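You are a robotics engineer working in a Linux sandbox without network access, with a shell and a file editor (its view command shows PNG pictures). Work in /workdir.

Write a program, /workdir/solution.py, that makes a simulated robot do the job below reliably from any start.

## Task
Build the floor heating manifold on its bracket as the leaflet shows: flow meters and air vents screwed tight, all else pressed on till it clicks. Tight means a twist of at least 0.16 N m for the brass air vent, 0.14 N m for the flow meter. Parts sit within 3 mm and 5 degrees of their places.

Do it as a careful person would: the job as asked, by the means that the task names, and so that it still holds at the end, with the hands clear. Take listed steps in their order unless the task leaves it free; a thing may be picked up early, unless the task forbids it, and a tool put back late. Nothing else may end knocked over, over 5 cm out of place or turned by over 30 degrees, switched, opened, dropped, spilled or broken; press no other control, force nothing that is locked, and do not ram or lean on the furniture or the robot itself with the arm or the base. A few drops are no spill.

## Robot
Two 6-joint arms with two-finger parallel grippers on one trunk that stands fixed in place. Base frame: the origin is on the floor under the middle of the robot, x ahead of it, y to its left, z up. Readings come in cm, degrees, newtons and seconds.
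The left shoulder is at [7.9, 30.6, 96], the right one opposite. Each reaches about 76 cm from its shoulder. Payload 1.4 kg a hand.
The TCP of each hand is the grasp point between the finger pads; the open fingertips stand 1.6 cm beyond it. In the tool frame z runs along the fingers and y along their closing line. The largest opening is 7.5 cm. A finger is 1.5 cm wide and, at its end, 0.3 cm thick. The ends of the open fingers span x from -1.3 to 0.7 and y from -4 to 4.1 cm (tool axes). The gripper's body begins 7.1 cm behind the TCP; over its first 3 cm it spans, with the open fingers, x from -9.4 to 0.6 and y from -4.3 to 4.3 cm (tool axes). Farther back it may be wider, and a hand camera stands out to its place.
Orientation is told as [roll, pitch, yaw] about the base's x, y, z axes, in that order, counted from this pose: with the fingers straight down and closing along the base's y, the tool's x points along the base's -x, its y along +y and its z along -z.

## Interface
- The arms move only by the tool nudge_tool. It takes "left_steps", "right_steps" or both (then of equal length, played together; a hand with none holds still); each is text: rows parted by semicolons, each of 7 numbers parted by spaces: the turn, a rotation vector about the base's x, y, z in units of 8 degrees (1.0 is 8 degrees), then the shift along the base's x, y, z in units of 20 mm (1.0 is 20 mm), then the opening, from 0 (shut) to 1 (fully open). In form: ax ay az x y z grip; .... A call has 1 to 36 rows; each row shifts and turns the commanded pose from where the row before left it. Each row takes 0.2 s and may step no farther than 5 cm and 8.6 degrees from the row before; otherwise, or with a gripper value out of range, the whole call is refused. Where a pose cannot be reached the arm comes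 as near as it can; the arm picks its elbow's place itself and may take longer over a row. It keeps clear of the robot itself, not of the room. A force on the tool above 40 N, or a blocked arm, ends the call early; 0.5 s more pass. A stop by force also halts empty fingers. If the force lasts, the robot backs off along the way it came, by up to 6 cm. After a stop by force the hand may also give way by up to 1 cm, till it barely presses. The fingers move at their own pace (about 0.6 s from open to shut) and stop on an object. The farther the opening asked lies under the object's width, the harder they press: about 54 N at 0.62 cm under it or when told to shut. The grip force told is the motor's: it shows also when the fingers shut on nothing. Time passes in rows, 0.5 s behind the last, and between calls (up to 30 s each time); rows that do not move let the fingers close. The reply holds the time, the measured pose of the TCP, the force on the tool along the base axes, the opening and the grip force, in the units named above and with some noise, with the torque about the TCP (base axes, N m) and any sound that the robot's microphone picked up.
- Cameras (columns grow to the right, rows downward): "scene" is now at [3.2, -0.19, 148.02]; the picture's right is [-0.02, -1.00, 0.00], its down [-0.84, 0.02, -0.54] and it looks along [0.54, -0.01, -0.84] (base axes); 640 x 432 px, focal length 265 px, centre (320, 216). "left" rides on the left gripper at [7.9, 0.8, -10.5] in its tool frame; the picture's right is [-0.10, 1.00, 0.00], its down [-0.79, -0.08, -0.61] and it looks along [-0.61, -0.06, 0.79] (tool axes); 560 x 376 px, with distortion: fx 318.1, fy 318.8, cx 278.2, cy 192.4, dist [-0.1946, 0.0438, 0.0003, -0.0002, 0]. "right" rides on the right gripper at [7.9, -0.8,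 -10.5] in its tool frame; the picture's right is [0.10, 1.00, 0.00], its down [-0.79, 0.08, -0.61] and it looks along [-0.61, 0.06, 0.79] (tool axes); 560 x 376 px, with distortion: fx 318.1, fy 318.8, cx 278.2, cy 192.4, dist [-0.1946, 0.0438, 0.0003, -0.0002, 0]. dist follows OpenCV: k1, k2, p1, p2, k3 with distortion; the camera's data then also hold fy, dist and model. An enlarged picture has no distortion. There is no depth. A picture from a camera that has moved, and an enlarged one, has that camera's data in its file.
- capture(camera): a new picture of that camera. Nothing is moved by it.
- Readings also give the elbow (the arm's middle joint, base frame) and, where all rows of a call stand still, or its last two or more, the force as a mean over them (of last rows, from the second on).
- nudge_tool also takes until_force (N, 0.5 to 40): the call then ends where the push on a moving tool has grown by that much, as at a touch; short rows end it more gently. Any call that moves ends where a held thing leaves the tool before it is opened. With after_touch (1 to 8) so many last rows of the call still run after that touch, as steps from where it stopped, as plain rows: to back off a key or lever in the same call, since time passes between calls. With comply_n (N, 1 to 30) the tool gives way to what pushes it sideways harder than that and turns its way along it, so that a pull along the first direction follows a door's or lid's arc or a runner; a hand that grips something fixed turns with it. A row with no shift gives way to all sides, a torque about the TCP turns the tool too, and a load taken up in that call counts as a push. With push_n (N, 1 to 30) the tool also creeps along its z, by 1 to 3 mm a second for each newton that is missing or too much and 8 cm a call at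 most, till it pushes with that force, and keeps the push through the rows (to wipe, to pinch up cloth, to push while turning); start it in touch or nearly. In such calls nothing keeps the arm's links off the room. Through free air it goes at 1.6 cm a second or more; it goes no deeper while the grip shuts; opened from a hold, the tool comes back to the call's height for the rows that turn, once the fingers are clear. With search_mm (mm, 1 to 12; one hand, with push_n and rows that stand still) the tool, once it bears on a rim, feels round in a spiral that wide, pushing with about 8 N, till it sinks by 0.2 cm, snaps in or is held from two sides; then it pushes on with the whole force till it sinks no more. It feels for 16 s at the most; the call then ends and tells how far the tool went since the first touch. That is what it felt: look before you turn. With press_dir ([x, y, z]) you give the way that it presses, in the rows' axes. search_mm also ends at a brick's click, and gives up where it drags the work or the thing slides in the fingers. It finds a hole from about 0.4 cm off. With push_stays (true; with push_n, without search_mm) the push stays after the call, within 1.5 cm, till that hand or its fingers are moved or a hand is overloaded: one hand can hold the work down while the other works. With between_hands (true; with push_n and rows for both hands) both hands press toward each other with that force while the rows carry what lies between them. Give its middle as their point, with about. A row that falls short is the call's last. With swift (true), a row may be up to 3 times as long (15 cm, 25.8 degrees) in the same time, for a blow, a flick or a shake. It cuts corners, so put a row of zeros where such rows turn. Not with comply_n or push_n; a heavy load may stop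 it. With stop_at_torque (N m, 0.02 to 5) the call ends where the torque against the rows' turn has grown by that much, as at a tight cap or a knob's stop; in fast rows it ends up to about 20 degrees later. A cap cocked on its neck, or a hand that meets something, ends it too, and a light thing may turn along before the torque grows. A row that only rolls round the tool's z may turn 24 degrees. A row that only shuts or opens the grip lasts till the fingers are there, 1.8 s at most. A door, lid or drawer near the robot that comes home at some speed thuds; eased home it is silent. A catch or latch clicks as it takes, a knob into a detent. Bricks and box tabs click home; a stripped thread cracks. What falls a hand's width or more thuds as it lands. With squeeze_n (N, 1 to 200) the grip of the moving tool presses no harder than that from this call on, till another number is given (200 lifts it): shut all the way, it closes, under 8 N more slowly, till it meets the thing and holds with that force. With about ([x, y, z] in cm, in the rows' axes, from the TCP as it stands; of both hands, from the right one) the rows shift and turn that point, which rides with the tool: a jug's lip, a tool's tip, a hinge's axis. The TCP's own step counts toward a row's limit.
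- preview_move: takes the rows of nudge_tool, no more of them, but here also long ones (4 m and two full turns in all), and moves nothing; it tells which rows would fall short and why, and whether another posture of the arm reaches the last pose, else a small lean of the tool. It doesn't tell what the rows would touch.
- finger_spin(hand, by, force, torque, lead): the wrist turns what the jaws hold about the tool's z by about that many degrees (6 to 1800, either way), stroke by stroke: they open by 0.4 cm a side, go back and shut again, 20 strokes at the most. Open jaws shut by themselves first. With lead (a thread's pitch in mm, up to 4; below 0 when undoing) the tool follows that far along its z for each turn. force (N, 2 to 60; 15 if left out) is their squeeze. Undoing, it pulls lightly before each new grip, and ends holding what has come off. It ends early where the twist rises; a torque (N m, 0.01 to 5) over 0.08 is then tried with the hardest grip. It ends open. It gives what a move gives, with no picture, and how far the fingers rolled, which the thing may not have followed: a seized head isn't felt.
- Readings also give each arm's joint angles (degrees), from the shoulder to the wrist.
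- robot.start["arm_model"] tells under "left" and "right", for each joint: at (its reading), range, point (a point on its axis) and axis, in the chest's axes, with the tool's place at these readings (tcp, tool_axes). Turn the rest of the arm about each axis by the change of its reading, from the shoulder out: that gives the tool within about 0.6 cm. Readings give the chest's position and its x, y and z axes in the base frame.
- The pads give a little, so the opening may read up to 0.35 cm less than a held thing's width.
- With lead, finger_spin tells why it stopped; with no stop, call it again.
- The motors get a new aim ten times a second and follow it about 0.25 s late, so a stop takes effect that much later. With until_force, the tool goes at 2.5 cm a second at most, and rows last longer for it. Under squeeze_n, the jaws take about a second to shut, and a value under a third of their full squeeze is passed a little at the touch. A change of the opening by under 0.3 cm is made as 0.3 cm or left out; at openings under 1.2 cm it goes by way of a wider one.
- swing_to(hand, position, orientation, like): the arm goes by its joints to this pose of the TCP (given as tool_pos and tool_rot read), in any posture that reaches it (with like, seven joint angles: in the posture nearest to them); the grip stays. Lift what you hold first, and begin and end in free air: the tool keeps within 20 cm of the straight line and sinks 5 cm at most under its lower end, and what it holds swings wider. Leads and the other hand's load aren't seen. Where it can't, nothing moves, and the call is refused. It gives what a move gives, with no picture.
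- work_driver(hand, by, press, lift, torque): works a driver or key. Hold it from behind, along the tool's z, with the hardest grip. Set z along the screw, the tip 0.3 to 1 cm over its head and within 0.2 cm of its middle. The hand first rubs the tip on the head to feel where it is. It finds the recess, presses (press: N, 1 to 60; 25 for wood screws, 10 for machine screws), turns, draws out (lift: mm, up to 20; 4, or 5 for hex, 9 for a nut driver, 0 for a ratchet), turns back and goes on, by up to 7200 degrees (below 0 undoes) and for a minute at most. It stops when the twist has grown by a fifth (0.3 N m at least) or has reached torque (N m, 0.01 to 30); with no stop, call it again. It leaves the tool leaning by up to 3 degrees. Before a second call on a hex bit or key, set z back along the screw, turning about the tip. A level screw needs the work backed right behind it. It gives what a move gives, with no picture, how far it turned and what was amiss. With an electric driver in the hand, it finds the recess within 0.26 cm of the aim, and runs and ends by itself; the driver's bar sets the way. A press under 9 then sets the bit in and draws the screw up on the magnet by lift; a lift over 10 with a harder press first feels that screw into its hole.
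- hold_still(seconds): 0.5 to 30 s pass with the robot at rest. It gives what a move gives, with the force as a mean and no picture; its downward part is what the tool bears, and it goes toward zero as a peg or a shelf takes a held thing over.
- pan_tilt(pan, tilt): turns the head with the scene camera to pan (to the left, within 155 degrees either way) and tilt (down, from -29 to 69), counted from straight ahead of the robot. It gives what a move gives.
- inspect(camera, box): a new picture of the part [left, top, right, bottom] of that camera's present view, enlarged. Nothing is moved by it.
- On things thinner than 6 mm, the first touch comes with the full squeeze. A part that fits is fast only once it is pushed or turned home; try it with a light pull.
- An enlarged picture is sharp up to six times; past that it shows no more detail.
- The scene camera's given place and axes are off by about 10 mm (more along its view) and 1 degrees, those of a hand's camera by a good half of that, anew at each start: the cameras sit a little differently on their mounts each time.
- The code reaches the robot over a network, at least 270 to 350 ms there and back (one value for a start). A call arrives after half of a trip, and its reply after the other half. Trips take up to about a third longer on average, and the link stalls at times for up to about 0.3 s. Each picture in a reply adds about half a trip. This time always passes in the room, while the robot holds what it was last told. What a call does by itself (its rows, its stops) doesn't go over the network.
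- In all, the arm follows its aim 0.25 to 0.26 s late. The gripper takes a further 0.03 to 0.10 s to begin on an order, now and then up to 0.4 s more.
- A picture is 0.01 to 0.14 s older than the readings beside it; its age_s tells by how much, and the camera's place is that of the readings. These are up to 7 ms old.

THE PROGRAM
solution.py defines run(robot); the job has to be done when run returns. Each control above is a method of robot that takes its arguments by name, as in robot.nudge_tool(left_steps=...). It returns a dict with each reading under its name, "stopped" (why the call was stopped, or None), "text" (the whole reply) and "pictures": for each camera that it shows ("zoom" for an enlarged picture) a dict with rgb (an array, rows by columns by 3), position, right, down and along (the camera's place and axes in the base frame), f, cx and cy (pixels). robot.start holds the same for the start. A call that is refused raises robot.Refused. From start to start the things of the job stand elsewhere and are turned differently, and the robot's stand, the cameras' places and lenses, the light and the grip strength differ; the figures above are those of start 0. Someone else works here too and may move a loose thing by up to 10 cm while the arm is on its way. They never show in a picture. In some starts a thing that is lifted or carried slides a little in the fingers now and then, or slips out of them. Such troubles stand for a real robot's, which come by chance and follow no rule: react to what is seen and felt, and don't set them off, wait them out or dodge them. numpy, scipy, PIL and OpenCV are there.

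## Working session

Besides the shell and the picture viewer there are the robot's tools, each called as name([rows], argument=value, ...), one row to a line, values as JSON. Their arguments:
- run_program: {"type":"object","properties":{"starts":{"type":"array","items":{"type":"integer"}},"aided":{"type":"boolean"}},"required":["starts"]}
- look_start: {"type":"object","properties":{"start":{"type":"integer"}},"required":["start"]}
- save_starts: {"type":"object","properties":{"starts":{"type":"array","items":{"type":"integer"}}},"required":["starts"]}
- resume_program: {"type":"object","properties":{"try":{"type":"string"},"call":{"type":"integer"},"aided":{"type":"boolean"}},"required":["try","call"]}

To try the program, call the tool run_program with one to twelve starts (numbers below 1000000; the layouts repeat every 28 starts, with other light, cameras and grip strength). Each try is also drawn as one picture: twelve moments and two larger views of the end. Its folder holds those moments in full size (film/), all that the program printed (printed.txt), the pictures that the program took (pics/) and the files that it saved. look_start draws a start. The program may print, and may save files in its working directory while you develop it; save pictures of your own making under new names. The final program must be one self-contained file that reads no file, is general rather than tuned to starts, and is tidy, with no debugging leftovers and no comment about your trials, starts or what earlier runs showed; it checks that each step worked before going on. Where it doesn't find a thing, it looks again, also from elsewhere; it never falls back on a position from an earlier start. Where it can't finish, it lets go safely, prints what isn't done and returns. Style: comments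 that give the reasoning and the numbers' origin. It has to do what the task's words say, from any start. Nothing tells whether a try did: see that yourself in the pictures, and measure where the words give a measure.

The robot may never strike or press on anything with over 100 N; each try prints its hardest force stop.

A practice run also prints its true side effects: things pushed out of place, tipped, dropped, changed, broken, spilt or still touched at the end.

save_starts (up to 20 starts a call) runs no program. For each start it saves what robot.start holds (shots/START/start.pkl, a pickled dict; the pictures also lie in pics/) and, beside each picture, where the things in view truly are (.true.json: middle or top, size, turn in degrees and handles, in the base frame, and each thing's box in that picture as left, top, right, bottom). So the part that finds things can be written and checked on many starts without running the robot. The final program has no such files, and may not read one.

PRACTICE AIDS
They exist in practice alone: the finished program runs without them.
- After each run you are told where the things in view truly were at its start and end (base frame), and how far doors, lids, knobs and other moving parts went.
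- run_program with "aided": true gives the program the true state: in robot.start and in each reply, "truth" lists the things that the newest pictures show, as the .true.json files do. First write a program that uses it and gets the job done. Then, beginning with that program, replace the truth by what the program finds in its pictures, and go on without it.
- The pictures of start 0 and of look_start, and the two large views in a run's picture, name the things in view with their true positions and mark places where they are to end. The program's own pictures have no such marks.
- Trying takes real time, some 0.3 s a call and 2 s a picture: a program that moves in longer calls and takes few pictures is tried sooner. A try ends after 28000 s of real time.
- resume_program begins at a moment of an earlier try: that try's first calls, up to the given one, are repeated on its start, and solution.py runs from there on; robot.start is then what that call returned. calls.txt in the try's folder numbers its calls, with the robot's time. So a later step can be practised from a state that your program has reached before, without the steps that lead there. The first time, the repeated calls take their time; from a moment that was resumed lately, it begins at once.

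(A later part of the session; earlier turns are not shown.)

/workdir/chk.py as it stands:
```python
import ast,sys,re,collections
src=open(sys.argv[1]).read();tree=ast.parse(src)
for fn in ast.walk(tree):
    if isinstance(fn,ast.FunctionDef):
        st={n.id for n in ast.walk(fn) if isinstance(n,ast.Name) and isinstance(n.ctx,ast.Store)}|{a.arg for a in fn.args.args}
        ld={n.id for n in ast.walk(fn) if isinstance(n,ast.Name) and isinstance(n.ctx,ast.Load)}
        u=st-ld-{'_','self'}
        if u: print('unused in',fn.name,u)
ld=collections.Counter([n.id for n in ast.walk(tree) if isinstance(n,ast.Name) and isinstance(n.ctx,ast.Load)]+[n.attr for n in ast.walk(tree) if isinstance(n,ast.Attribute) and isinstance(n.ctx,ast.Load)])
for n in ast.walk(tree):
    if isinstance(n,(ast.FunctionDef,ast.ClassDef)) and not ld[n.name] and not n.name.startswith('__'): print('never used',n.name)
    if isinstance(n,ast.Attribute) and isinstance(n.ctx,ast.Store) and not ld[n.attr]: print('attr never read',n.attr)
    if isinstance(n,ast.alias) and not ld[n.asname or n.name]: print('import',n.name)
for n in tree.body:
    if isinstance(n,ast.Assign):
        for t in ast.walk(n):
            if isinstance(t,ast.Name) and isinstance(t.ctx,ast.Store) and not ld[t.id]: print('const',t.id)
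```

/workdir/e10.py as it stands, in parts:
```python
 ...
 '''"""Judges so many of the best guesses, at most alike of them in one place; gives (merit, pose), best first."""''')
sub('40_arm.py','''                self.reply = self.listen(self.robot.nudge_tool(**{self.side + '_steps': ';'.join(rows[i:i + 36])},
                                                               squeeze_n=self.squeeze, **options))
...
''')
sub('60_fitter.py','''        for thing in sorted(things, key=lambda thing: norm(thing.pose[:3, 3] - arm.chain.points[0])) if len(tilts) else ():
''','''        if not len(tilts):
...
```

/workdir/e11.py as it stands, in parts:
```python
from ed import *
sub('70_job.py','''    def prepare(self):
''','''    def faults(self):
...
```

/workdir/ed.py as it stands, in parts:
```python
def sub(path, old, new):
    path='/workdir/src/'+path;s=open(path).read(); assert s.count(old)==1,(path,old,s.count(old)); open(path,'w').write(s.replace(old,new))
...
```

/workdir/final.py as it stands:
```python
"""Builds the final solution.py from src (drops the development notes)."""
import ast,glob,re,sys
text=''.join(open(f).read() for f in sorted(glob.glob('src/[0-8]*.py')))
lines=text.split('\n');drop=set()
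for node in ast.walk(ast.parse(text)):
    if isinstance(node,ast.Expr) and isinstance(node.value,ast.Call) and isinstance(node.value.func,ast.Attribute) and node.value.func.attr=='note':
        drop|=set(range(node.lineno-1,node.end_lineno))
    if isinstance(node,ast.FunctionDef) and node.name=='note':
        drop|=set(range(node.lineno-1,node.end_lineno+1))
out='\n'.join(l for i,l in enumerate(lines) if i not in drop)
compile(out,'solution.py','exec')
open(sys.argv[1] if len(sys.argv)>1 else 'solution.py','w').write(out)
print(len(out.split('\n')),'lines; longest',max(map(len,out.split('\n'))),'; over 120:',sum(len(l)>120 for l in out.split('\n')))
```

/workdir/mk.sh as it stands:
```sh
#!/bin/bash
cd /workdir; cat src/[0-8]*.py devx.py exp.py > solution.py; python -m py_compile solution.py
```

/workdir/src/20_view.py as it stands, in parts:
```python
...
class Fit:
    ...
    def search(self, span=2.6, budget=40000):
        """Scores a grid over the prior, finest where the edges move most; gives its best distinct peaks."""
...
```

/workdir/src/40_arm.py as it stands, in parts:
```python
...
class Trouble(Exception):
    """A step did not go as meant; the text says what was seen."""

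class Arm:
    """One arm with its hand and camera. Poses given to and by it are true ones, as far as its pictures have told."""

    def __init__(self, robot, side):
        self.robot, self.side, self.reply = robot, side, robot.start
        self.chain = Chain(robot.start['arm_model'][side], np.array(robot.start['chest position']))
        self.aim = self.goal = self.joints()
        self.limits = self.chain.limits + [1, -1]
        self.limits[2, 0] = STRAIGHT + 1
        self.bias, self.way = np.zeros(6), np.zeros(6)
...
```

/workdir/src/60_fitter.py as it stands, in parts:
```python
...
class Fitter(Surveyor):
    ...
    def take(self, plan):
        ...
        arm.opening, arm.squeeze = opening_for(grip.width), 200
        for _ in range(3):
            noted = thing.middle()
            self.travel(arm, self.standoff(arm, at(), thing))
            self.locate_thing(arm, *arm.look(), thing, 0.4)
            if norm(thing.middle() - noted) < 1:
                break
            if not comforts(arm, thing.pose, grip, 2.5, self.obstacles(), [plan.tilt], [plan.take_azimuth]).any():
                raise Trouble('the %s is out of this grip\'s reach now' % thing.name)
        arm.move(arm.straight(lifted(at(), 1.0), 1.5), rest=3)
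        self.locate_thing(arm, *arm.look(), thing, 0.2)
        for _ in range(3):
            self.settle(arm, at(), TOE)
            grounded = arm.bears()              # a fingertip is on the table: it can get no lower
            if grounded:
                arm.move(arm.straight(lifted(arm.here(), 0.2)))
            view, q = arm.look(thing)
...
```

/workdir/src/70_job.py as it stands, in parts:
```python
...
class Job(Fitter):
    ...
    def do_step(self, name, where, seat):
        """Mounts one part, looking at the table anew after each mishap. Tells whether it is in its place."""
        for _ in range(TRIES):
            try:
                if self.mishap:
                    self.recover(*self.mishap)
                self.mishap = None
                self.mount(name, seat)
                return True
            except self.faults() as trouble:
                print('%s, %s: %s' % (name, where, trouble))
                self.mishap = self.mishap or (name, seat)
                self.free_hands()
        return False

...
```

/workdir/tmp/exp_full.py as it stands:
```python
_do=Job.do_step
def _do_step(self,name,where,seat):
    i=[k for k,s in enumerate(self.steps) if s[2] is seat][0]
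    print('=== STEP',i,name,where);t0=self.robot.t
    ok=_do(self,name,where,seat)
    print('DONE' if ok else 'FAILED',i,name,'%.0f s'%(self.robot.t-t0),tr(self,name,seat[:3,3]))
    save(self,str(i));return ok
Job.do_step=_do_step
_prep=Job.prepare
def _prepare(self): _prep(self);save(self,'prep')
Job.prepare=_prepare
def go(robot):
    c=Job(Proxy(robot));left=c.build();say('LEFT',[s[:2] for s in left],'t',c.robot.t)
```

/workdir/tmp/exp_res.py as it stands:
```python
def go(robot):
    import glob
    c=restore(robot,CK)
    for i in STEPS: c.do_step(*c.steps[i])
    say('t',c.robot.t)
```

View /workdir/runs/059_start123/film.png

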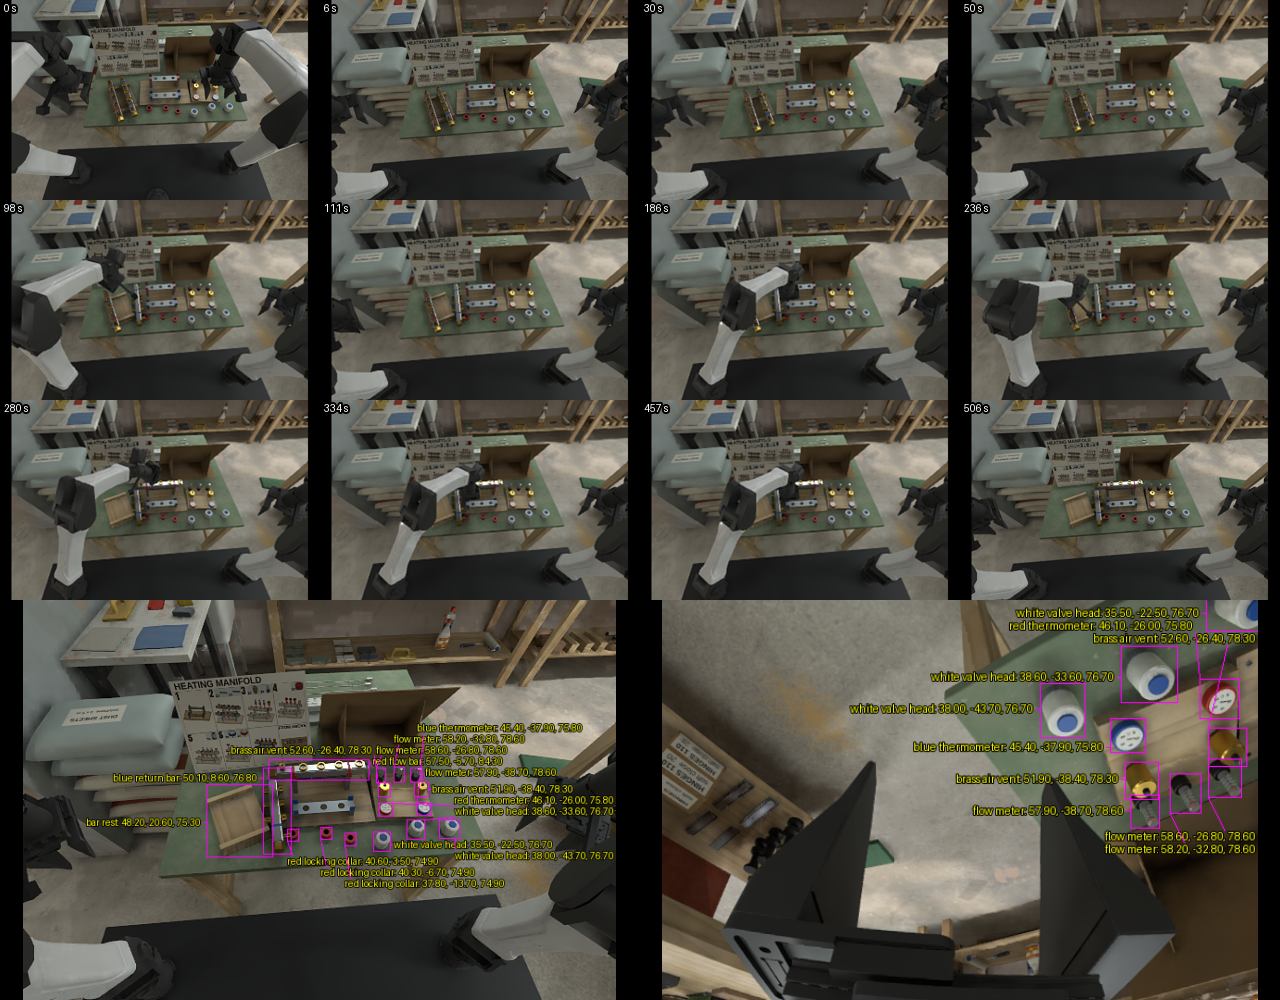

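```bash
cd /workdir; cat res.sh; sed -n 33,50p runs/059_start123/log.txt | cut -c1-220; grep CHECKPOINT runs/059_start123/log.txt
```

```text
res () 
{ 
    ( cat tmp/exp_full.py tmp/exp_res.py;
    echo "CK='$1';STEPS=$2" ) > exp.py;
    ./mk.sh
}
res "$@"
EMULATED DROP blue bar from [52.18 16.53 88.99] tumble 15
blue bar, front rail: the blue bar has left the fingers
[39 108] occupant blue bar 0.1 [-0.23 -0.21 -0.37 -4.28  2.46 -0.63]
[42 108] candidate blue bar 0.73 [50.73  8.91 78.75] 92.09
   TRUTH blue bar [([50.1, 8.6, 76.8], 90)] KNOWN [(array([50.73,  8.91, 78.75]), 92)] missing []
[42 108] plan 0.05 left blue bar [51.27 10.71] 92.09 (3.9000000000000004, 0.2, 2.66) 90 -165 -165 None
[44 143]   hand 0.74 526 [ 0.19 -0.13  0.07 -0.12 -0.21 -0.05] 
[44 143]   thing blue bar 0.71 576 [ 1.26  0.25 -1.97  0.22 -2.78  0.09]
blue bar, front rail: the blue bar is out of this grip's reach now
[46 150] occupant blue bar 0.11 [-0.62 -0.3  -0.33  2.88  9.09  2.01]
[49 150] candidate blue bar 0.73 [50.73  8.91 78.75] 92.05
   TRUTH blue bar [([50.1, 8.6, 76.8], 90)] KNOWN [(array([50.73,  8.91, 78.75]), 92)] missing []
[49 150] plan 0.05 left blue bar [51.27 10.71] 92.05 (3.9000000000000004, 0.2, 2.66) 90 -165 -165 None
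[51 186]   hand 0.74 517 [-0.02 -0.03  0.02 -0.11 -0.03 -0.08] 
[51 186]   thing blue bar 0.73 582 [ 1.26  0.25 -1.98  0.41 -2.83  0.12]
blue bar, front rail: the blue bar is out of this grip's reach now
FAILED 0 blue bar 143 s [50.1, 8.6] t90 z75.0
CHECKPOINT 0 52
CHECKPOINT prep 23
CHECKPOINT 0 52
CHECKPOINT 1 88
CHECKPOINT 0 105
CHECKPOINT 0 126
```

```bash
cd /workdir; cat > e12.py <<'E'
from ed import *
sub('40_arm.py','''class Arm:
''','''class Shifted(Trouble):
    """A part was plainly seen elsewhere than planned: that needs a new plan, but no new search."""


class Arm:
''')
sub('60_fitter.py','''raise Trouble('the %s is out of this grip\\'s reach now' % thing.name)''','''raise Shifted('the %s is out of this grip\\'s reach now' % thing.name)''')
sub('70_job.py','''                self.mishap = self.mishap or (name, seat)
''','''                if not (self.mishap or isinstance(trouble, Shifted)):
                    self.mishap = name, seat
''')
E
python e12.py; cat tmp/exp_res.py; ls runs/059_start123/ck*; bash res.sh 059_start123/ck_1.pkl "[0,0]"
```

```text
def go(robot):
    import glob
    c=restore(robot,CK)
    for i in STEPS: c.do_step(*c.steps[i])
    say('t',c.robot.t)
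runs/059_start123/ck_0.pkl
runs/059_start123/ck_1.pkl
runs/059_start123/ck_prep.pkl
```

resume_program(try="059_start123", call=88, aided=true)

```text
start 123: the program ran to its end; ended at 544 s after 117 calls; force stops 0; side effects: none; picture: runs/060_start123/film.png
truly, at the start (base frame, cm): red flow bar middle [46.1, 24.1, 78.3], turned 21.0 degrees; blue return bar middle [49.0, 16.6, 78.3], turned 21.0 degrees; flow meter middle [58.6, -26.8, 78.6], turned -94.0 degrees; flow meter middle [58.2, -32.8, 78.6], turned -94.0 degrees; flow meter middle [57.9, -38.7, 78.6], turned -94.0 degrees; red locking collar middle [40.6, 3.5, 74.9], turned -59.0 degrees; red locking collar middle [40.3, -6.7, 74.9], turned -96.0 degrees; red locking collar middle [37.8, -13.7, 74.9], turned -86.0 degrees; brass air vent middle [52.6, -26.4, 78.3], turned -94.0 degrees; brass air vent middle [51.9, -38.4, 78.3], turned -94.0 degrees; white valve head middle [35.5, -22.5, 76.7], turned -78.0 degrees; white valve head middle [38.6, -33.6, 76.7], turned -79.0 degrees; white valve head middle [38.0, -43.7, 76.7], turned -79.0 degrees; red thermometer middle [46.1, -26.0, 75.8], turned -94.0 degrees; blue thermometer middle [45.4, -37.9, 75.8], turned -94.0 degrees; bar rest middle [48.3, 20.7, 75.3], turned -69.0 degrees
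truly, at the end (base frame, cm): red flow bar middle [57.5, -5.7, 84.3], turned -90.0 degrees; blue return bar middle [47.5, -5.7, 80.3], turned -90.0 degrees; flow meter middle [58.6, -26.8, 78.6], turned -94.0 degrees; flow meter middle [58.2, -32.8, 78.6], turned -94.0 degrees; flow meter middle [57.9, -38.7, 78.6], turned -94.0 degrees; red locking collar middle [40.6, 3.5, 74.9], turned -59.0 degrees; red locking collar middle [40.3, -6.7, 74.9], turned -96.0 degrees; red locking collar middle [37.8, -13.7, 74.9], turned -86.0 degrees; brass air vent middle [52.6, -26.4, 78.3], turned -94.0 degrees; brass air vent middle [51.9, -38.4, 78.3], turned -94.0 degrees; white valve head middle [35.5, -22.5, 76.7], turned -78.0 degrees; white valve head middle [38.6, -33.6, 76.7], turned -79.0 degrees; white valve head middle [38.0, -43.7, 76.7], turned -79.0 degrees; red thermometer middle [46.1, -26.0, 75.8], turned -94.0 degrees; blue thermometer middle [45.4, -37.9, 75.8], turned -94.0 degrees; bar rest middle [49.5, 24.9, 75.3], turned -87.0 degrees
t 544.2
```

```bash
cd /workdir; grep -v "  hand \|  held" runs/060_start123/log.txt | cut -c1-200 | head -50
```

```text
=== STEP 0 blue bar front rail
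[88 280] plan 0.08 left blue bar [51.28 10.72] 92.03 (3.9000000000000004, 0.2, 2.66) 90 -165 -165 None
[90 291]   thing blue bar 0.76 529 [ 1.27  0.25 -1.95  0.43 -2.63 -0.07]
blue bar, front rail: the blue bar is out of this grip's reach now
[91 297] plan 0.05 left blue bar [52.54 10.97] 92.22 (3.9000000000000004, 0.2, 2.66) 105 -165 -165 None
[93 308]   thing blue bar 0.77 462 [ 0.01  0.06 -0.02 -2.46  0.41 -0.05]
[95 312]   thing blue bar 0.74 562 [0.   0.04 0.03 0.12 0.04 0.05]
[97 315]   thing blue bar 0.76 472 [ 0.01  0.01 -0.    0.22  0.15 -0.13]
[98 317]   width 2.62
[103 326]   off [  0.19  -0.29  -0.88 -14.07  -3.34  -3.1 ]
[107 334]   off [ 0.01  0.06 -0.02  0.42 -0.18 -0.48]
[112 342]   thing blue bar 0.7 622 [ 0.07 -0.03  0.14  2.68 -0.74 -0.08]
[112 342] plan 0.61 left blue bar [48.79 26.54] 92.65 (3.9000000000000004, 0.2, 2.66) 65 -165 -165 None
[114 351]   thing blue bar 0.69 744 [-0.04  0.06 -0.09 -2.37  0.42 -0.06]
[116 355]   thing blue bar 0.76 689 [ 0.08  0.06 -0.06 -0.21  0.29  0.16]
[118 358]   thing blue bar 0.79 585 [-0.02  0.02  0.05 -0.14  0.08 -0.06]
[119 361]   width 2.62
[126 378]   off [ 0.14 -0.41  0.53 -1.77 -0.24  0.38]
[131 385]   off [ 0.18 -0.6   0.59 -1.51 -1.02 -0.57]
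[136 393]   off [ 0.02 -0.6   0.55 -1.72 -0.71 -1.06]
[141 401]   off [-0.27 -0.54  0.52 -1.82 -0.16 -0.72]
[146 410]   thing blue bar 0.8 719 [-0.14 -0.68  1.49 -0.61  5.26 -0.63]
[146 410] plan 1.18 left blue bar [48.64 24.27] 5.28 (3.9000000000000004, 0.2, 2.66) 40 -60.0 -60.0 -97.5
[148 420]   thing blue bar 0.75 349 [-0.06  0.1  -0.18  0.67  0.61 -0.07]
[150 424]   thing blue bar 0.79 364 [ 0.02  0.13 -0.13 -0.22  0.12  0.25]
[153 428]   thing blue bar 0.81 299 [ 0.06 -0.    0.14 -0.01 -0.24 -0.03]
[156 433]   thing blue bar 0.82 305 [-0.06 -0.15 -0.01 -0.04  0.08 -0.26]
[158 435]   thing blue bar 0.81 295 [-0.01 -0.01  0.   -0.04 -0.04  0.  ]
[159 438]   width 2.62
[165 456]   off [-0.02  0.07 -0.22  0.14  0.08 -0.13]
[168 460]   gauge [ 0.01  0.06  1.39  0.21 -0.17  0.04] by joints [-0.07  0.13  1.28] [-0.2  -0.16 -4.29]
[171 466]   push 0 [ 0.05  0.17 -0.01] [ 1.9 -0.9 -3. ] 
[172 467]   push 5 [ 0.12  0.39 -0.17] [ 2.1 -1.8  3.3] 
[173 469]   push 10 [ 0.07  0.49 -0.37] [-1.3  1.1  9.3] 
[174 471]   push 15 [-0.05  0.66 -0.53] [-1.5 -0.6 12.3] 
[175 473]   push 20 [-0.    0.85 -0.75] [-1.1  0.4 17.8] 
[176 475]   push 25 [-0.17  1.15 -1.06] [-1.8 -0.7 20.8] 
   [177] SAID ['heard: snap']
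[177 477]   push 30 [-0.24  1.23 -1.45] [-0.3 -1.7 21.2] heard: snap
[182 484]   inspect blue bar 0.79 313 [ 0.01  0.12  0.03  0.15 -0.04 -0.  ]
DONE 0 blue bar 204 s [47.5, -5.7] t0 z76.7
CHECKPOINT 0 182
=== STEP 0 blue bar front rail
blue bar, front rail: no blue bar is in sight
blue bar, front rail: no blue bar is in sight
blue bar, front rail: no blue bar is in sight
FAILED 0 blue bar 60 s [47.5, -5.7] t0 z76.7
CHECKPOINT 0 205
t 544.2
```

View /workdir/runs/060_start123/film.png

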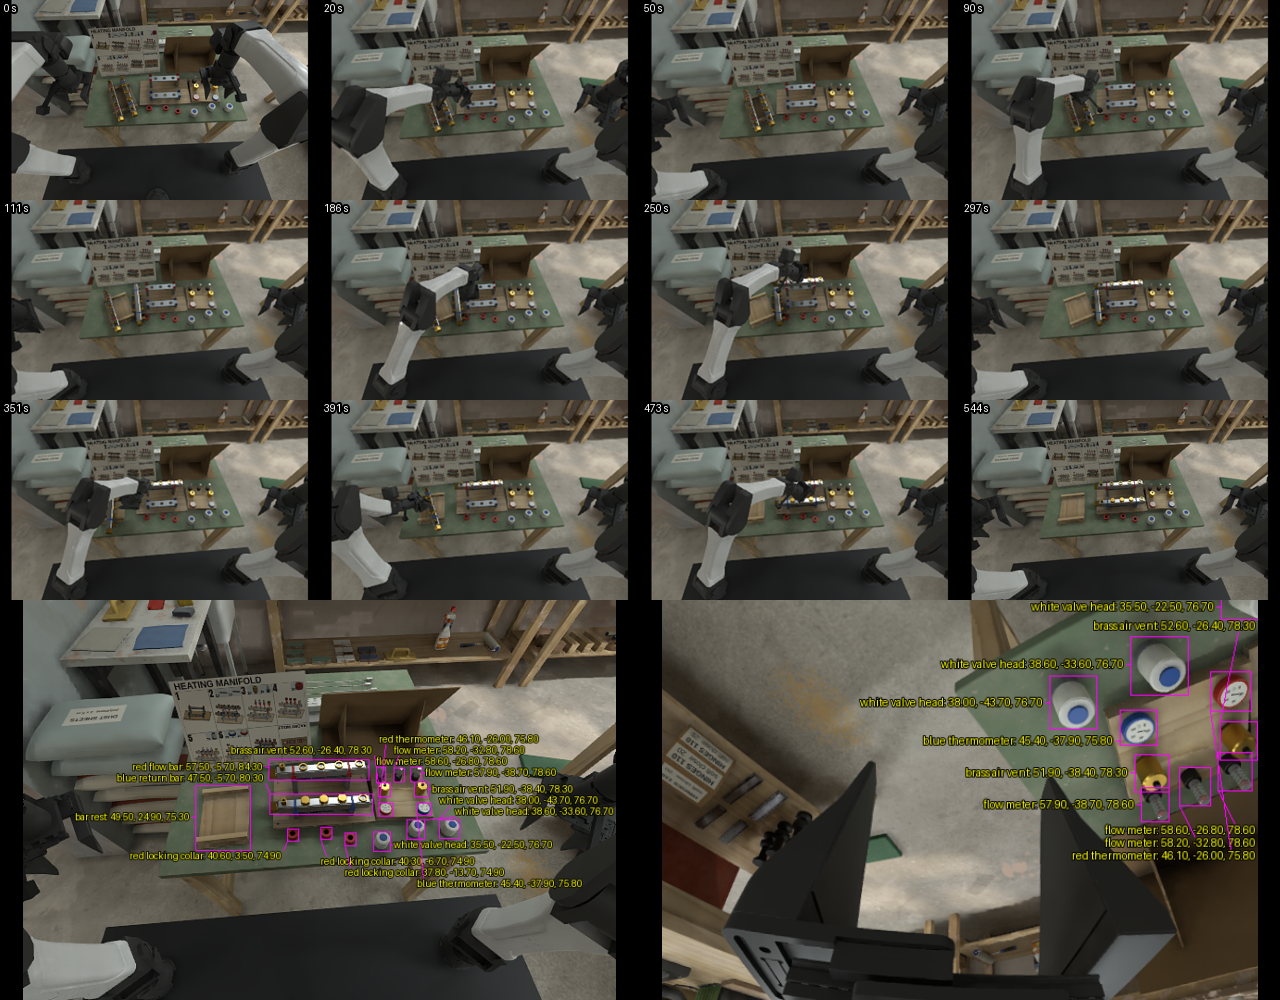

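```bash
cd /workdir; python final.py; python chk.py solution.py; grep -n "note\|open(\|truth\|pickle" solution.py | head; cp solution.py tmp/solution_061.py; cp -r src tmp/src_061
```

```text
2229 lines; longest 120 ; over 120: 0
never used run
1353:        """Learns where a loose thing is. It should be within play of its noted place, but may have been moved, and
1762:            noted = thing.middle()
1765:            if norm(thing.middle() - noted) < 1:
1904:        """Whether this hand's camera sees a thing at the bracket at its noted pose."""
```

run_program(starts=[18,19,20,21,22,23,24,25,26,27])

```text
start 18: the program ran to its end; ended at 1996 s after 864 calls; force stops 0; side effects: none; picture: runs/061_start18/film.png
truly, at the start (base frame, cm): red flow bar middle [48.8, 32.0, 78.3], turned 5.0 degrees; blue return bar middle [49.5, 24.0, 78.3], turned 5.0 degrees; flow meter middle [68.1, -26.7, 78.6], turned -86.0 degrees; flow meter middle [68.5, -32.7, 78.6], turned -86.0 degrees; flow meter middle [69.0, -38.7, 78.6], turned -86.0 degrees; red locking collar middle [46.3, 6.7, 74.9], turned -118.0 degrees; red locking collar middle [42.6, -1.6, 74.9], turned -104.0 degrees; red locking collar middle [42.0, -13.6, 74.9], turned -69.0 degrees; brass air vent middle [62.1, -27.2, 78.3], turned -86.0 degrees; brass air vent middle [63.0, -39.2, 78.3], turned -86.0 degrees; white valve head middle [40.6, -21.6, 76.7], turned -86.0 degrees; white valve head middle [47.2, -29.1, 76.7], turned -103.0 degrees; white valve head middle [48.9, -40.5, 76.7], turned -82.0 degrees; red thermometer middle [55.6, -27.7, 75.8], turned -86.0 degrees; blue thermometer middle [56.5, -39.6, 75.8], turned -86.0 degrees; bar rest middle [49.9, 28.1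, 75.3], turned -85.0 degrees
truly, at the end (base frame, cm): red flow bar middle [62.5, -0.8, 84.3], turned -90.0 degrees; blue return bar middle [52.5, -0.8, 80.3], turned -90.0 degrees; flow meter middle [62.5, -1.5, 89.0], turned -26.0 degrees; flow meter middle [62.5, 4.0, 89.0], turned -41.0 degrees; flow meter middle [62.5, -7.0, 89.0], turned -11.0 degrees; red locking collar middle [62.5, 4.0, 87.9], turned -141.0 degrees; red locking collar middle [62.5, -1.5, 87.9], turned -74.0 degrees; red locking collar middle [62.5, -7.0, 87.9], turned -24.0 degrees; brass air vent middle [62.5, -13.3, 88.7], turned -11.0 degrees; brass air vent middle [52.5, -13.3, 84.7], turned -100.0 degrees; white valve head middle [52.5, 4.0, 84.9], turned -34.0 degrees; white valve head middle [52.5, -1.5, 84.9], turned -52.0 degrees; white valve head middle [52.4, -7.0, 84.9], turned -31.0 degrees; red thermometer middle [62.5, 10.3, 87.5], turned -27.0 degrees; blue thermometer middle [52.5, 10.3, 83.5], turned -56.0 degrees; bar rest middle [49.9, 28.1, 75.3], turned -85.0 degrees
The manifold is built.

start 19: the program ran to its end; ended at 2007 s after 892 calls; force stops 0; side effects: none; picture: runs/061_start19/film.png
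truly, at the start (base frame, cm): red flow bar middle [54.7, 30.3, 78.3], turned -20.0 degrees; blue return bar middle [52.0, 22.8, 78.3], turned -20.0 degrees; flow meter middle [66.8, -22.0, 78.6], turned -90.0 degrees; flow meter middle [66.8, -28.0, 78.6], turned -90.0 degrees; flow meter middle [66.7, -34.0, 78.6], turned -90.0 degrees; red locking collar middle [43.8, 6.6, 74.9], turned -97.0 degrees; red locking collar middle [44.4, -1.2, 74.9], turned -83.0 degrees; red locking collar middle [44.6, -8.1, 74.9], turned -80.0 degrees; brass air vent middle [60.8, -21.9, 78.3], turned -90.0 degrees; brass air vent middle [60.7, -33.9, 78.3], turned -90.0 degrees; white valve head middle [44.2, -21.5, 76.7], turned -111.0 degrees; white valve head middle [42.6, -27.7, 76.7], turned -86.0 degrees; white valve head middle [43.7, -41.1, 76.7], turned -77.0 degrees; red thermometer middle [54.3, -21.9, 75.8], turned -90.0 degrees; blue thermometer middle [54.2, -33.9, 75.8], turned -90.0 degrees; drilled parts block middle [60.5, -27.9, 75.1], turned -90.0 degrees
truly, at the end (base frame, cm): red flow bar middle [62.5, -0.8, 84.3], turned -90.0 degrees; blue return bar middle [52.5, -0.8, 80.3], turned -90.0 degrees; flow meter middle [62.5, -7.0, 89.0], turned -60.0 degrees; flow meter middle [62.5, 4.0, 89.0], turned -31.0 degrees; flow meter middle [62.5, -1.5, 89.0], turned -84.0 degrees; red locking collar middle [62.5, 4.0, 87.9], turned -97.0 degrees; red locking collar middle [62.5, -7.0, 87.9], turned -120.0 degrees; red locking collar middle [62.5, -1.5, 87.9], turned -67.0 degrees; brass air vent middle [52.5, -13.3, 84.7], turned -53.0 degrees; brass air vent middle [62.6, -13.3, 88.7], turned -102.0 degrees; white valve head middle [52.5, 4.0, 84.9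], turned -75.0 degrees; white valve head middle [52.5, -1.5, 84.9], turned -13.0 degrees; white valve head middle [52.5, -7.0, 84.8], turned -25.0 degrees; red thermometer middle [62.5, 10.3, 87.6], turned -106.0 degrees; blue thermometer middle [52.5, 10.3, 83.5], turned -54.0 degrees; bar rest middle [54.1, 26.3, 75.3], turned -110.0 degrees
The manifold is built.

start 20: the program ran to its end; ended at 1978 s after 863 calls; force stops 0; side effects: none; picture: runs/061_start20/film.png
truly, at the start (base frame, cm): red flow bar middle [54.1, 35.0, 78.3], turned -17.0 degrees; blue return bar middle [51.7, 27.4, 78.3], turned -17.0 degrees; flow meter middle [69.7, -26.8, 78.6], turned -90.0 degrees; flow meter middle [69.7, -32.8, 78.6], turned -90.0 degrees; flow meter middle [69.7, -38.8, 78.6], turned -90.0 degrees; red locking collar middle [43.8, 5.5, 74.9], turned -111.0 degrees; red locking collar middle [40.0, 0.0, 74.9], turned -84.0 degrees; red locking collar middle [40.5, -10.4, 74.9], turned -85.0 degrees; brass air vent middle [63.7, -26.7, 78.3], turned -90.0 degrees; brass air vent middle [63.7, -38.7, 78.3], turned -90.0 degrees; white valve head middle [54.2, -19.4, 76.7], turned -107.0 degrees; white valve head middle [46.7, -23.3, 76.7], turned -58.0 degrees; white valve head middle [45.3, -36.5, 76.7], turned -115.0 degrees; red thermometer middle [57.2, -26.7, 75.8], turned -90.0 degrees; blue thermometer middle [57.2, -38.7, 75.8], turned -90.0 degrees; bar rest middle [53.6, 31.0, 75.3], turned -107.0 degrees
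truly, at the end (base frame, cm): red flow bar middle [62.5, -0.8, 84.3], turned -90.0 degrees; blue return bar middle [52.5, -0.8, 80.3], turned -90.0 degrees; flow meter middle [62.5, -1.5, 89.0], turned -60.0 degrees; flow meter middle [62.5, 4.0, 89.0], turned -37.0 degrees; flow meter middle [62.5, -7.0, 89.0], turned -8.0 degrees; red locking collar middle [62.5, 4.0, 87.9], turned -87.0 degrees; red locking collar middle [62.5, -7.0, 87.9], turned -84.0 degrees; red locking collar middle [62.5, -1.5, 87.9], turned -63.0 degrees; brass air vent middle [62.5, -13.3, 88.7], turned -67.0 degrees; brass air vent middle [52.6, -13.3, 84.7], turned -68.0 degrees; white valve head middle [52.5, -7.0, 84.9], turned -145.0 degrees; white valve head middle [52.5, 4.0, 84.9], turned -22.0 degrees; white valve head middle [52.4, -1.5, 84.9], turned -40.0 degrees; red thermometer middle [62.5, 10.3, 87.6], turned -91.0 degrees; blue thermometer middle [52.5, 10.3, 83.5], turned -68.0 degrees; bar rest middle [53.6, 31.0, 75.3], turned -107.0 degrees
The manifold is built.

start 21: the program ran to its end; ended at 2657 s after 994 calls; force stops 0; side effects: heat head on the floor; picture: runs/061_start21/film.png
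truly, at the start (base frame, cm): red flow bar middle [56.9, 34.4, 78.3], turned -22.0 degrees; blue return bar middle [53.8, 27.0, 78.3], turned -22.0 degrees; flow meter middle [64.7, -24.7, 78.6], turned -96.0 degrees; flow meter middle [64.0, -30.6, 78.6], turned -96.0 degrees; flow meter middle [63.4, -36.6, 78.6], turned -96.0 degrees; red locking collar middle [43.5, 10.1, 74.9], turned -59.0 degrees; red locking collar middle [45.7, -1.1, 74.9], turned -83.0 degrees; red locking collar middle [42.4, -12.4, 74.9], turned -105.0 degrees; brass air vent middle [58.7, -24.0, 78.3], turned -96.0 degrees; brass air vent middle [57.4, -36.0, 78.3], turned -96.0 degrees; white valve head middle [41.2, -21.3, 76.7], turned -97.0 degrees; white valve head middle [42.2, -29.0, 76.7], turned -84.0 degrees; white valve head middle [43.6, -35.3, 76.7], turned -73.0 degrees; red thermometer middle [52.2, -23.3, 75.8], turned -96.0 degrees; blue thermometer middle [51.0, -35.3, 75.8], turned -96.0 degrees
truly, at the end (base frame, cm): red flow bar middle [62.5, -0.8, 84.3], turned -90.0 degrees; blue return bar middle [52.5, -0.8, 80.3], turned -90.0 degrees; flow meter middle [62.5, -7.0, 89.0], turned -61.0 degrees; flow meter middle [62.5, -1.5, 89.0], turned -88.0 degrees; flow meter middle [62.5, 4.0, 89.0], turned -85.0 degrees; red locking collar middle [62.5, 4.0, 87.9], turned -97.0 degrees; red locking collar middle [62.5, -7.0, 87.9], turned -78.0 degrees; red locking collar middle [62.5, -1.5, 87.9], turned -84.0 degrees; brass air vent middle [52.5, -13.3, 84.7], turned -136.0 degrees; brass air vent middle [62.5, -13.3, 88.7], turned -80.0 degrees; white valve head middle [15.3, -27.6, 2.0], turned 152.0 degrees; white valve head middle [52.4, -1.6, 84.9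], turned -83.0 degrees; white valve head middle [52.4, 4.0, 84.9], turned -74.0 degrees; red thermometer middle [52.2, -23.3, 75.8], turned -96.0 degrees; blue thermometer middle [51.0, -35.3, 75.8], turned -96.0 degrees; bar rest middle [56.1, 30.4, 75.3], turned -112.0 degrees
valve head, right boss: right arm stopped in row 7 (right hand): the held thing left the tool; the commanded pose is now the measured one
valve head, right boss: no valve head is in sight
valve head, right boss: no hand can bring the valve head to its place
valve head, right boss: no hand can bring the valve head to its place
valve head, right boss: no valve head is in sight
valve head, right boss: no valve head is in sight
valve head, right boss: no hand can bring the valve head to its place
valve head, right boss: no valve head is in sight
valve head, right boss: no valve head is in sight
Not done: valve head (right boss); red thermometer (red bar); blue thermometer (blue bar)

start 22: the program ran to its end; ended at 1881 s after 854 calls; force stops 0; side effects: none; picture: runs/061_start22/film.png
truly, at the start (base frame, cm): red flow bar middle [50.1, 28.2, 78.3], turned 7.0 degrees; blue return bar middle [51.0, 20.3, 78.3], turned 7.0 degrees; flow meter middle [63.8, -27.6, 78.6], turned -67.0 degrees; flow meter middle [66.1, -33.2, 78.6], turned -67.0 degrees; flow meter middle [68.4, -38.7, 78.6], turned -67.0 degrees; red locking collar middle [41.2, 3.6, 74.9], turned -75.0 degrees; red locking collar middle [44.7, -3.6, 74.9], turned -90.0 degrees; red locking collar middle [46.3, -12.8, 74.9], turned -96.0 degrees; brass air vent middle [58.3, -29.9, 78.3], turned -67.0 degrees; brass air vent middle [62.9, -41.0, 78.3], turned -67.0 degrees; white valve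 head middle [44.5, -21.6, 76.7], turned -72.0 degrees; white valve head middle [40.8, -34.6, 76.7], turned -59.0 degrees; white valve head middle [44.0, -44.2, 76.7], turned -97.0 degrees; red thermometer middle [52.3, -32.4, 75.8], turned -67.0 degrees; blue thermometer middle [56.9, -43.5, 75.8], turned -67.0 degrees; bar rest middle [51.3, 24.4, 75.3], turned -83.0 degrees
truly, at the end (base frame, cm): red flow bar middle [62.5, -5.8, 84.3], turned -90.0 degrees; blue return bar middle [52.5, -5.8, 80.3], turned -90.0 degrees; flow meter middle [62.5, -6.5, 89.0], turned -61.0 degrees; flow meter middle [62.5, -1.0, 89.0], turned -24.0 degrees; flow meter middle [62.5, -12.0, 89.0], turned -13.0 degrees; red locking collar middle [62.5, -1.0, 87.9], turned -104.0 degrees; red locking collar middle [62.5, -12.0, 87.9], turned -114.0 degrees; red locking collar middle [62.5, -6.5, 87.9], turned -82.0 degrees; brass air vent middle [62.5, -18.3, 88.7], turned -78.0 degrees; brass air vent middle [52.5, -18.3, 84.7], turned -80.0 degrees; white valve head middle [52.5, -1.0, 84.8], turned -74.0 degrees; white valve head middle [52.5, -6.5, 84.8], turned -58.0 degrees; white valve head middle [52.4, -12.0, 84.9], turned -98.0 degrees; red thermometer middle [62.5, 5.3, 87.5], turned -51.0 degrees; blue thermometer middle [52.5, 5.3, 83.5], turned -81.0 degrees; bar rest middle [51.3, 24.4, 75.3], turned -83.0 degrees
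The manifold is built.

start 23: the program ran to its end; ended at 1879 s after 832 calls; force stops 1, the hardest at 40 N; side effects: none; picture: runs/061_start23/film.png
truly, at the start (base frame, cm): red flow bar middle [53.1, 35.5, 78.3], turned 12.0 degrees; blue return bar middle [54.7, 27.7, 78.3], turned 12.0 degrees; flow meter middle [64.2, -26.8, 78.6], turned -92.0 degrees; flow meter middle [64.0, -32.8, 78.6], turned -92.0 degrees; flow meter middle [63.8, -38.8, 78.6], turned -92.0 degrees; red locking collar middle [46.3, 11.9, 74.9], turned -117.0 degrees; red locking collar middle [40.1, 0.6, 74.9], turned -102.0 degrees; red locking collar middle [46.0, -13.6, 74.9], turned -110.0 degrees; brass air vent middle [58.2, -26.6, 78.3], turned -92.0 degrees; brass air vent middle [57.8, -38.6, 78.3], turned -92.0 degrees; white valve head middle [43.6, -22.3, 76.7], turned -120.0 degrees; white valve head middle [43.3, -29.0, 76.7], turned -86.0 degrees; white valve head middle [41.0, -40.3, 76.7], turned -102.0 degrees; red thermometer middle [51.7, -26.3, 75.8], turned -92.0 degrees; blue thermometer middle [51.3, -38.3, 75.8], turned -92.0 degrees; bar rest middle [54.6, 31.8, 75.3], turned -78.0 degrees
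truly, at the end (base frame, cm): red flow bar middle [62.5, -0.8, 84.3], turned -90.0 degrees; blue return bar middle [52.5, -0.8, 80.3], turned -90.0 degrees; flow meter middle [62.5, -1.5, 89.0], turned -54.0 degrees; flow meter middle [62.5, 4.0, 89.0], turned -30.0 degrees; flow meter middle [62.5, -7.0, 89.0], turned -61.0 degrees; red locking collar middle [62.5, -1.5, 87.9], turned -106.0 degrees; red locking collar middle [62.5, 4.0, 87.9], turned -82.0 degrees; brass air vent middle [62.5, -13.3, 88.7], turned -75.0 degrees; brass air vent middle [52.5, -13.3, 84.7], turned -119.0 degrees; white valve head middle [43.6, -22.3, 76.7], turned -120.0 degrees; white valve head middle [43.3, -29.0, 76.7], turned -86.0 degrees; white valve head middle [41.0, -40.3, 76.7], turned -102.0 degrees; red thermometer middle [51.7, -26.3, 75.8], turned -92.0 degrees; blue thermometer middle [51.3, -38.3, 75.8], turned -92.0 degrees; bar rest middle [54.6, 31.8, 75.3], turned -78.0 degrees; drilled parts block middle [57.7, -32.5, 75.1], turned -92.0 degrees
red bar, rear rail: left arm stopped in row 4 (left hand): the held thing left the tool; the commanded pose is now the measured one
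collar, left meter: left arm stopped in row 1 (left hand): the force on the tool passed its limit at 40 N (the readings are from after the stop); the commanded pose is now the measured one
collar, middle meter: right arm stopped in row 9 (right hand): the held thing left the tool; the commanded pose is now the measured one
collar, right meter: no collar is in sight
collar, right meter: no collar is in sight
collar, right meter: no collar is in sight
collar, right meter: no collar is in sight
collar, right meter: no collar is in sight
collar, right meter: no collar is in sight
collar, right meter: no collar is in sight
collar, right meter: no collar is in sight
collar, right meter: no collar is in sight
Not done: collar (right meter); valve head (left boss); valve head (middle boss); valve head (right boss); red thermometer (red bar); blue thermometer (blue bar)

start 24: the program ran to its end; ended at 1948 s after 853 calls; force stops 0; side effects: none; picture: runs/061_start24/film.png
truly, at the start (base frame, cm): red flow bar middle [53.1, 31.2, 78.3], turned -13.0 degrees; blue return bar middle [51.3, 23.4, 78.3], turned -13.0 degrees; flow meter middle [67.1, -22.4, 78.6], turned -90.0 degrees; flow meter middle [67.1, -28.4, 78.6], turned -90.0 degrees; flow meter middle [67.2, -34.4, 78.6], turned -90.0 degrees; red locking collar middle [40.4, 8.7, 74.9], turned -101.0 degrees; red locking collar middle [44.4, -2.5, 74.9], turned -63.0 degrees; red locking collar middle [43.6, -15.9, 74.9], turned -62.0 degrees; brass air vent middle [61.1, -22.5, 78.3], turned -90.0 degrees; brass air vent middle [61.2, -34.5, 78.3], turned -90.0 degrees; white valve head middle [46.0, -23.4, 76.7], turned -93.0 degrees; white valve head middle [42.0, -29.5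, 76.7], turned -94.0 degrees; white valve head middle [42.6, -36.4, 76.7], turned -107.0 degrees; red thermometer middle [54.6, -22.5, 75.8], turned -90.0 degrees; blue thermometer middle [54.7, -34.5, 75.8], turned -90.0 degrees; bar rest middle [52.9, 27.1, 75.3], turned -103.0 degrees
truly, at the end (base frame, cm): red flow bar middle [62.5, -0.8, 84.3], turned -90.0 degrees; blue return bar middle [52.5, -0.8, 80.3], turned -90.0 degrees; flow meter middle [62.5, -7.0, 89.0], turned -61.0 degrees; flow meter middle [62.5, 4.0, 89.0], turned -37.0 degrees; flow meter middle [62.5, -1.5, 89.0], turned -67.0 degrees; red locking collar middle [62.5, 4.0, 87.9], turned -101.0 degrees; red locking collar middle [62.5, -7.0, 87.9], turned -55.0 degrees; red locking collar middle [62.5, -1.5, 87.9], turned -24.0 degrees; brass air vent middle [52.4, -13.3, 84.7], turned -104.0 degrees; brass air vent middle [62.5, -13.3, 88.7], turned -77.0 degrees; white valve head middle [52.5, -7.0, 84.9], turned -94.0 degrees; white valve head middle [52.5, -1.5, 84.8], turned -95.0 degrees; white valve head middle [52.6, 4.0, 84.8], turned -108.0 degrees; red thermometer middle [62.5, 10.3, 87.5], turned -111.0 degrees; blue thermometer middle [52.6, 10.3, 83.5], turned -82.0 degrees; bar rest middle [52.9, 27.1, 75.3], turned -103.0 degrees
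The manifold is built.

start 25: the program ran to its end; ended at 1991 s after 843 calls; force stops 0; side effects: none; picture: runs/061_start25/film.png
truly, at the start (base frame, cm): red flow bar middle [47.1, 28.3, 78.3], turned 13.0 degrees; blue return bar middle [49.0, 20.6, 78.3], turned 13.0 degrees; flow meter middle [60.8, -27.7, 78.6], turned -97.0 degrees; flow meter middle [60.1, -33.7, 78.6], turned -97.0 degrees; flow meter middle [59.4, -39.7, 78.6], turned -97.0 degrees; red locking collar middle [40.0, 3.6, 74.9], turned -84.0 degrees; red locking collar middle [37.5, -2.3, 74.9], turned -85.0 degrees; red locking collar middle [38.0, -9.3, 74.9], turned -107.0 degrees; brass air vent middle [54.8, -27.0, 78.3], turned -97.0 degrees; brass air vent middle [53.4, -39.0, 78.3], turned -97.0 degrees; white valve head middle [39.2, -20.8, 76.7], turned -103.0 degrees; white valve head middle [37.4, -26.8, 76.7], turned -87.0 degrees; white valve head middle [36.0, -43.7, 76.7], turned -86.0 degrees; red thermometer middle [48.4, -26.3, 75.8], turned -97.0 degrees; blue thermometer middle [47.0, -38.2, 75.8], turned -97.0 degrees; drilled parts block middle [53.9, -33.0, 75.1], turned -97.0 degrees
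truly, at the end (base frame, cm): red flow bar middle [57.5, -5.8, 84.3], turned -90.0 degrees; blue return bar middle [47.5, -5.8, 80.3], turned -90.0 degrees; flow meter middle [57.5, -12.0, 89.0], turned -65.0 degrees; flow meter middle [57.5, -1.0, 89.0], turned -46.0 degrees; flow meter middle [57.5, -6.5, 89.0], turned -1.0 degrees; red locking collar middle [57.5, -12.0, 87.9], turned -92.0 degrees; red locking collar middle [57.5, -6.5, 87.9], turned -123.0 degrees; red locking collar middle [57.5, -1.0, 87.9], turned -109.0 degrees; brass air vent middle [47.6, -18.3, 84.7], turned -100.0 degrees; brass air vent middle [57.6, -18.3, 88.7], turned -103.0 degrees; white valve head middle [47.5, -1.0, 84.8], turned -103.0 degrees; white valve head middle [47.5, -12.0, 84.9], turned -90.0 degrees; white valve head middle [47.4, -6.5, 84.9], turned -87.0 degrees; red thermometer middle [57.4, 5.3, 87.5], turned -110.0 degrees; blue thermometer middle [47.5, 5.3, 83.5], turned -84.0 degrees; bar rest middle [48.8, 24.6, 75.3], turned -77.0 degrees
valve head, middle boss: the valve head is not where it was
red thermometer, red bar: right arm stopped in row 4 (right hand): the held thing left the tool; the commanded pose is now the measured one
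The manifold is built.

start 26: the program ran to its end; ended at 2309 s after 1034 calls; force stops 0; side effects: none; picture: runs/061_start26/film.png
truly, at the start (base frame, cm): red flow bar middle [52.9, 31.0, 78.3], turned -1.0 degrees; blue return bar middle [52.8, 23.0, 78.3], turned -1.0 degrees; flow meter middle [63.0, -26.8, 78.6], turned -87.0 degrees; flow meter middle [63.3, -32.8, 78.6], turned -87.0 degrees; flow meter middle [63.6, -38.8, 78.6], turned -87.0 degrees; red locking collar middle [51.5, 13.1, 74.9], turned -75.0 degrees; red locking collar middle [45.8, 0.4, 74.9], turned -89.0 degrees; red locking collar middle [42.5, -8.7, 74.9], turned -66.0 degrees; brass air vent middle [57.0, -27.1, 78.3], turned -87.0 degrees; brass air vent middle [57.6, -39.1, 78.3], turned -87.0 degrees; white valve head middle [43.1, -21.2, 76.7], turned -57.0 degrees; white valve head middle [42.2, -28.9, 76.7], turned -95.0 degrees; white valve head middle [43.3, -41.4, 76.7], turned -70.0 degrees; red thermometer middle [50.5, -27.4, 75.8], turned -87.0 degrees; blue thermometer middle [51.2, -39.4, 75.8], turned -87.0 degrees; drilled parts block middle [57.1, -33.1, 75.1], turned -87.0 degrees
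truly, at the end (base frame, cm): red flow bar middle [62.5, -5.8, 84.3], turned -90.0 degrees; blue return bar middle [52.5, -5.8, 80.3], turned -90.0 degrees; flow meter middle [62.5, -1.0, 89.0], turned -58.0 degrees; flow meter middle [62.5, -6.5, 89.0], turned -40.0 degrees; flow meter middle [62.5, -12.0, 89.0], turned -69.0 degrees; red locking collar middle [62.5, -12.0, 87.9], turned -86.0 degrees; red locking collar middle [62.5, -6.5, 87.9], turned -68.0 degrees; red locking collar middle [62.5, -1.0, 87.9], turned -50.0 degrees; brass air vent middle [62.6, -18.3, 88.7], turned -79.0 degrees; brass air vent middle [52.4, -18.3, 84.7], turned -109.0 degrees; white valve head middle [52.5, -1.0, 84.8], turned -18.0 degrees; white valve head middle [52.4, -6.5, 84.9], turned -95.0 degrees; white valve head middle [52.4, -12.0, 84.9], turned -70.0 degrees; red thermometer middle [62.4, 5.3, 87.6], turned -87.0 degrees; blue thermometer middle [52.6, 5.3, 83.5], turned -86.0 degrees; bar rest middle [53.6, 27.0, 75.3], turned -91.0 degrees
collar, middle meter: the collar is not where it was
collar, right meter: right arm stays 2.1 cm off its aim
collar, right meter: right arm stays 2.3 cm off its aim
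collar, right meter: right arm stays 2.2 cm off its aim
collar, right meter: right arm stays 2.1 cm off its aim
The manifold is built.

start 27: the program ran to its end; ended at 1993 s after 870 calls; force stops 0; side effects: none; picture: runs/061_start27/film.png
truly, at the start (base frame, cm): red flow bar middle [54.4, 25.9, 78.3], turned 22.0 degrees; blue return bar middle [57.3, 18.5, 78.3], turned 22.0 degrees; flow meter middle [67.1, -33.3, 78.6], turned -107.0 degrees; flow meter middle [65.3, -39.1, 78.6], turned -107.0 degrees; flow meter middle [63.5, -44.8, 78.6], turned -107.0 degrees; red locking collar middle [42.0, 1.4, 74.9], turned -100.0 degrees; red locking collar middle [39.6, -6.8, 74.9], turned -83.0 degrees; red locking collar middle [45.0, -9.5, 74.9], turned -79.0 degrees; brass air vent middle [61.3, -31.6, 78.3], turned -107.0 degrees; brass air vent middle [57.8, -43.0, 78.3], turned -107.0 degrees; white valve head middle [42.7, -21.4, 76.7], turned -108.0 degrees; white valve head middle [43.1, -29.9, 76.7], turned -76.0 degrees; white valve head middle [44.0, -46.8, 76.7], turned -101.0 degrees; red thermometer middle [55.1, -29.6, 75.8], turned -107.0 degrees; blue thermometer middle [51.6, -41.1, 75.8], turned -107.0 degrees; bar rest middle [56.6, 22.5, 75.3], turned -68.0 degrees
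truly, at the end (base frame, cm): red flow bar middle [62.5, -5.8, 84.3], turned -90.0 degrees; blue return bar middle [52.5, -5.8, 80.3], turned -90.0 degrees; flow meter middle [62.5, -12.0, 89.0], turned -61.0 degrees; flow meter middle [62.5, -6.5, 89.0], turned -43.0 degrees; flow meter middle [62.5, -1.0, 89.0], turned -75.0 degrees; red locking collar middle [62.5, -12.0, 87.9], turned -100.0 degrees; red locking collar middle [62.5, -1.0, 87.9], turned -54.0 degrees; red locking collar middle [62.5, -6.5, 87.9], turned -65.0 degrees; brass air vent middle [52.5, -18.3, 84.7], turned -106.0 degrees; brass air vent middle [62.5, -18.3, 88.7], turned -29.0 degrees; white valve head middle [52.5, -1.0, 84.8], turned -71.0 degrees; white valve head middle [52.5, -6.5, 84.9], turned -24.0 degrees; white valve head middle [52.4, -12.1, 84.9], turned -50.0 degrees; red thermometer middle [62.5, 5.3, 87.5], turned -108.0 degrees; blue thermometer middle [52.5, 5.3, 83.5], turned -71.0 degrees; bar rest middle [56.6, 22.5, 75.3], turned -68.0 degrees
The manifold is built.
```

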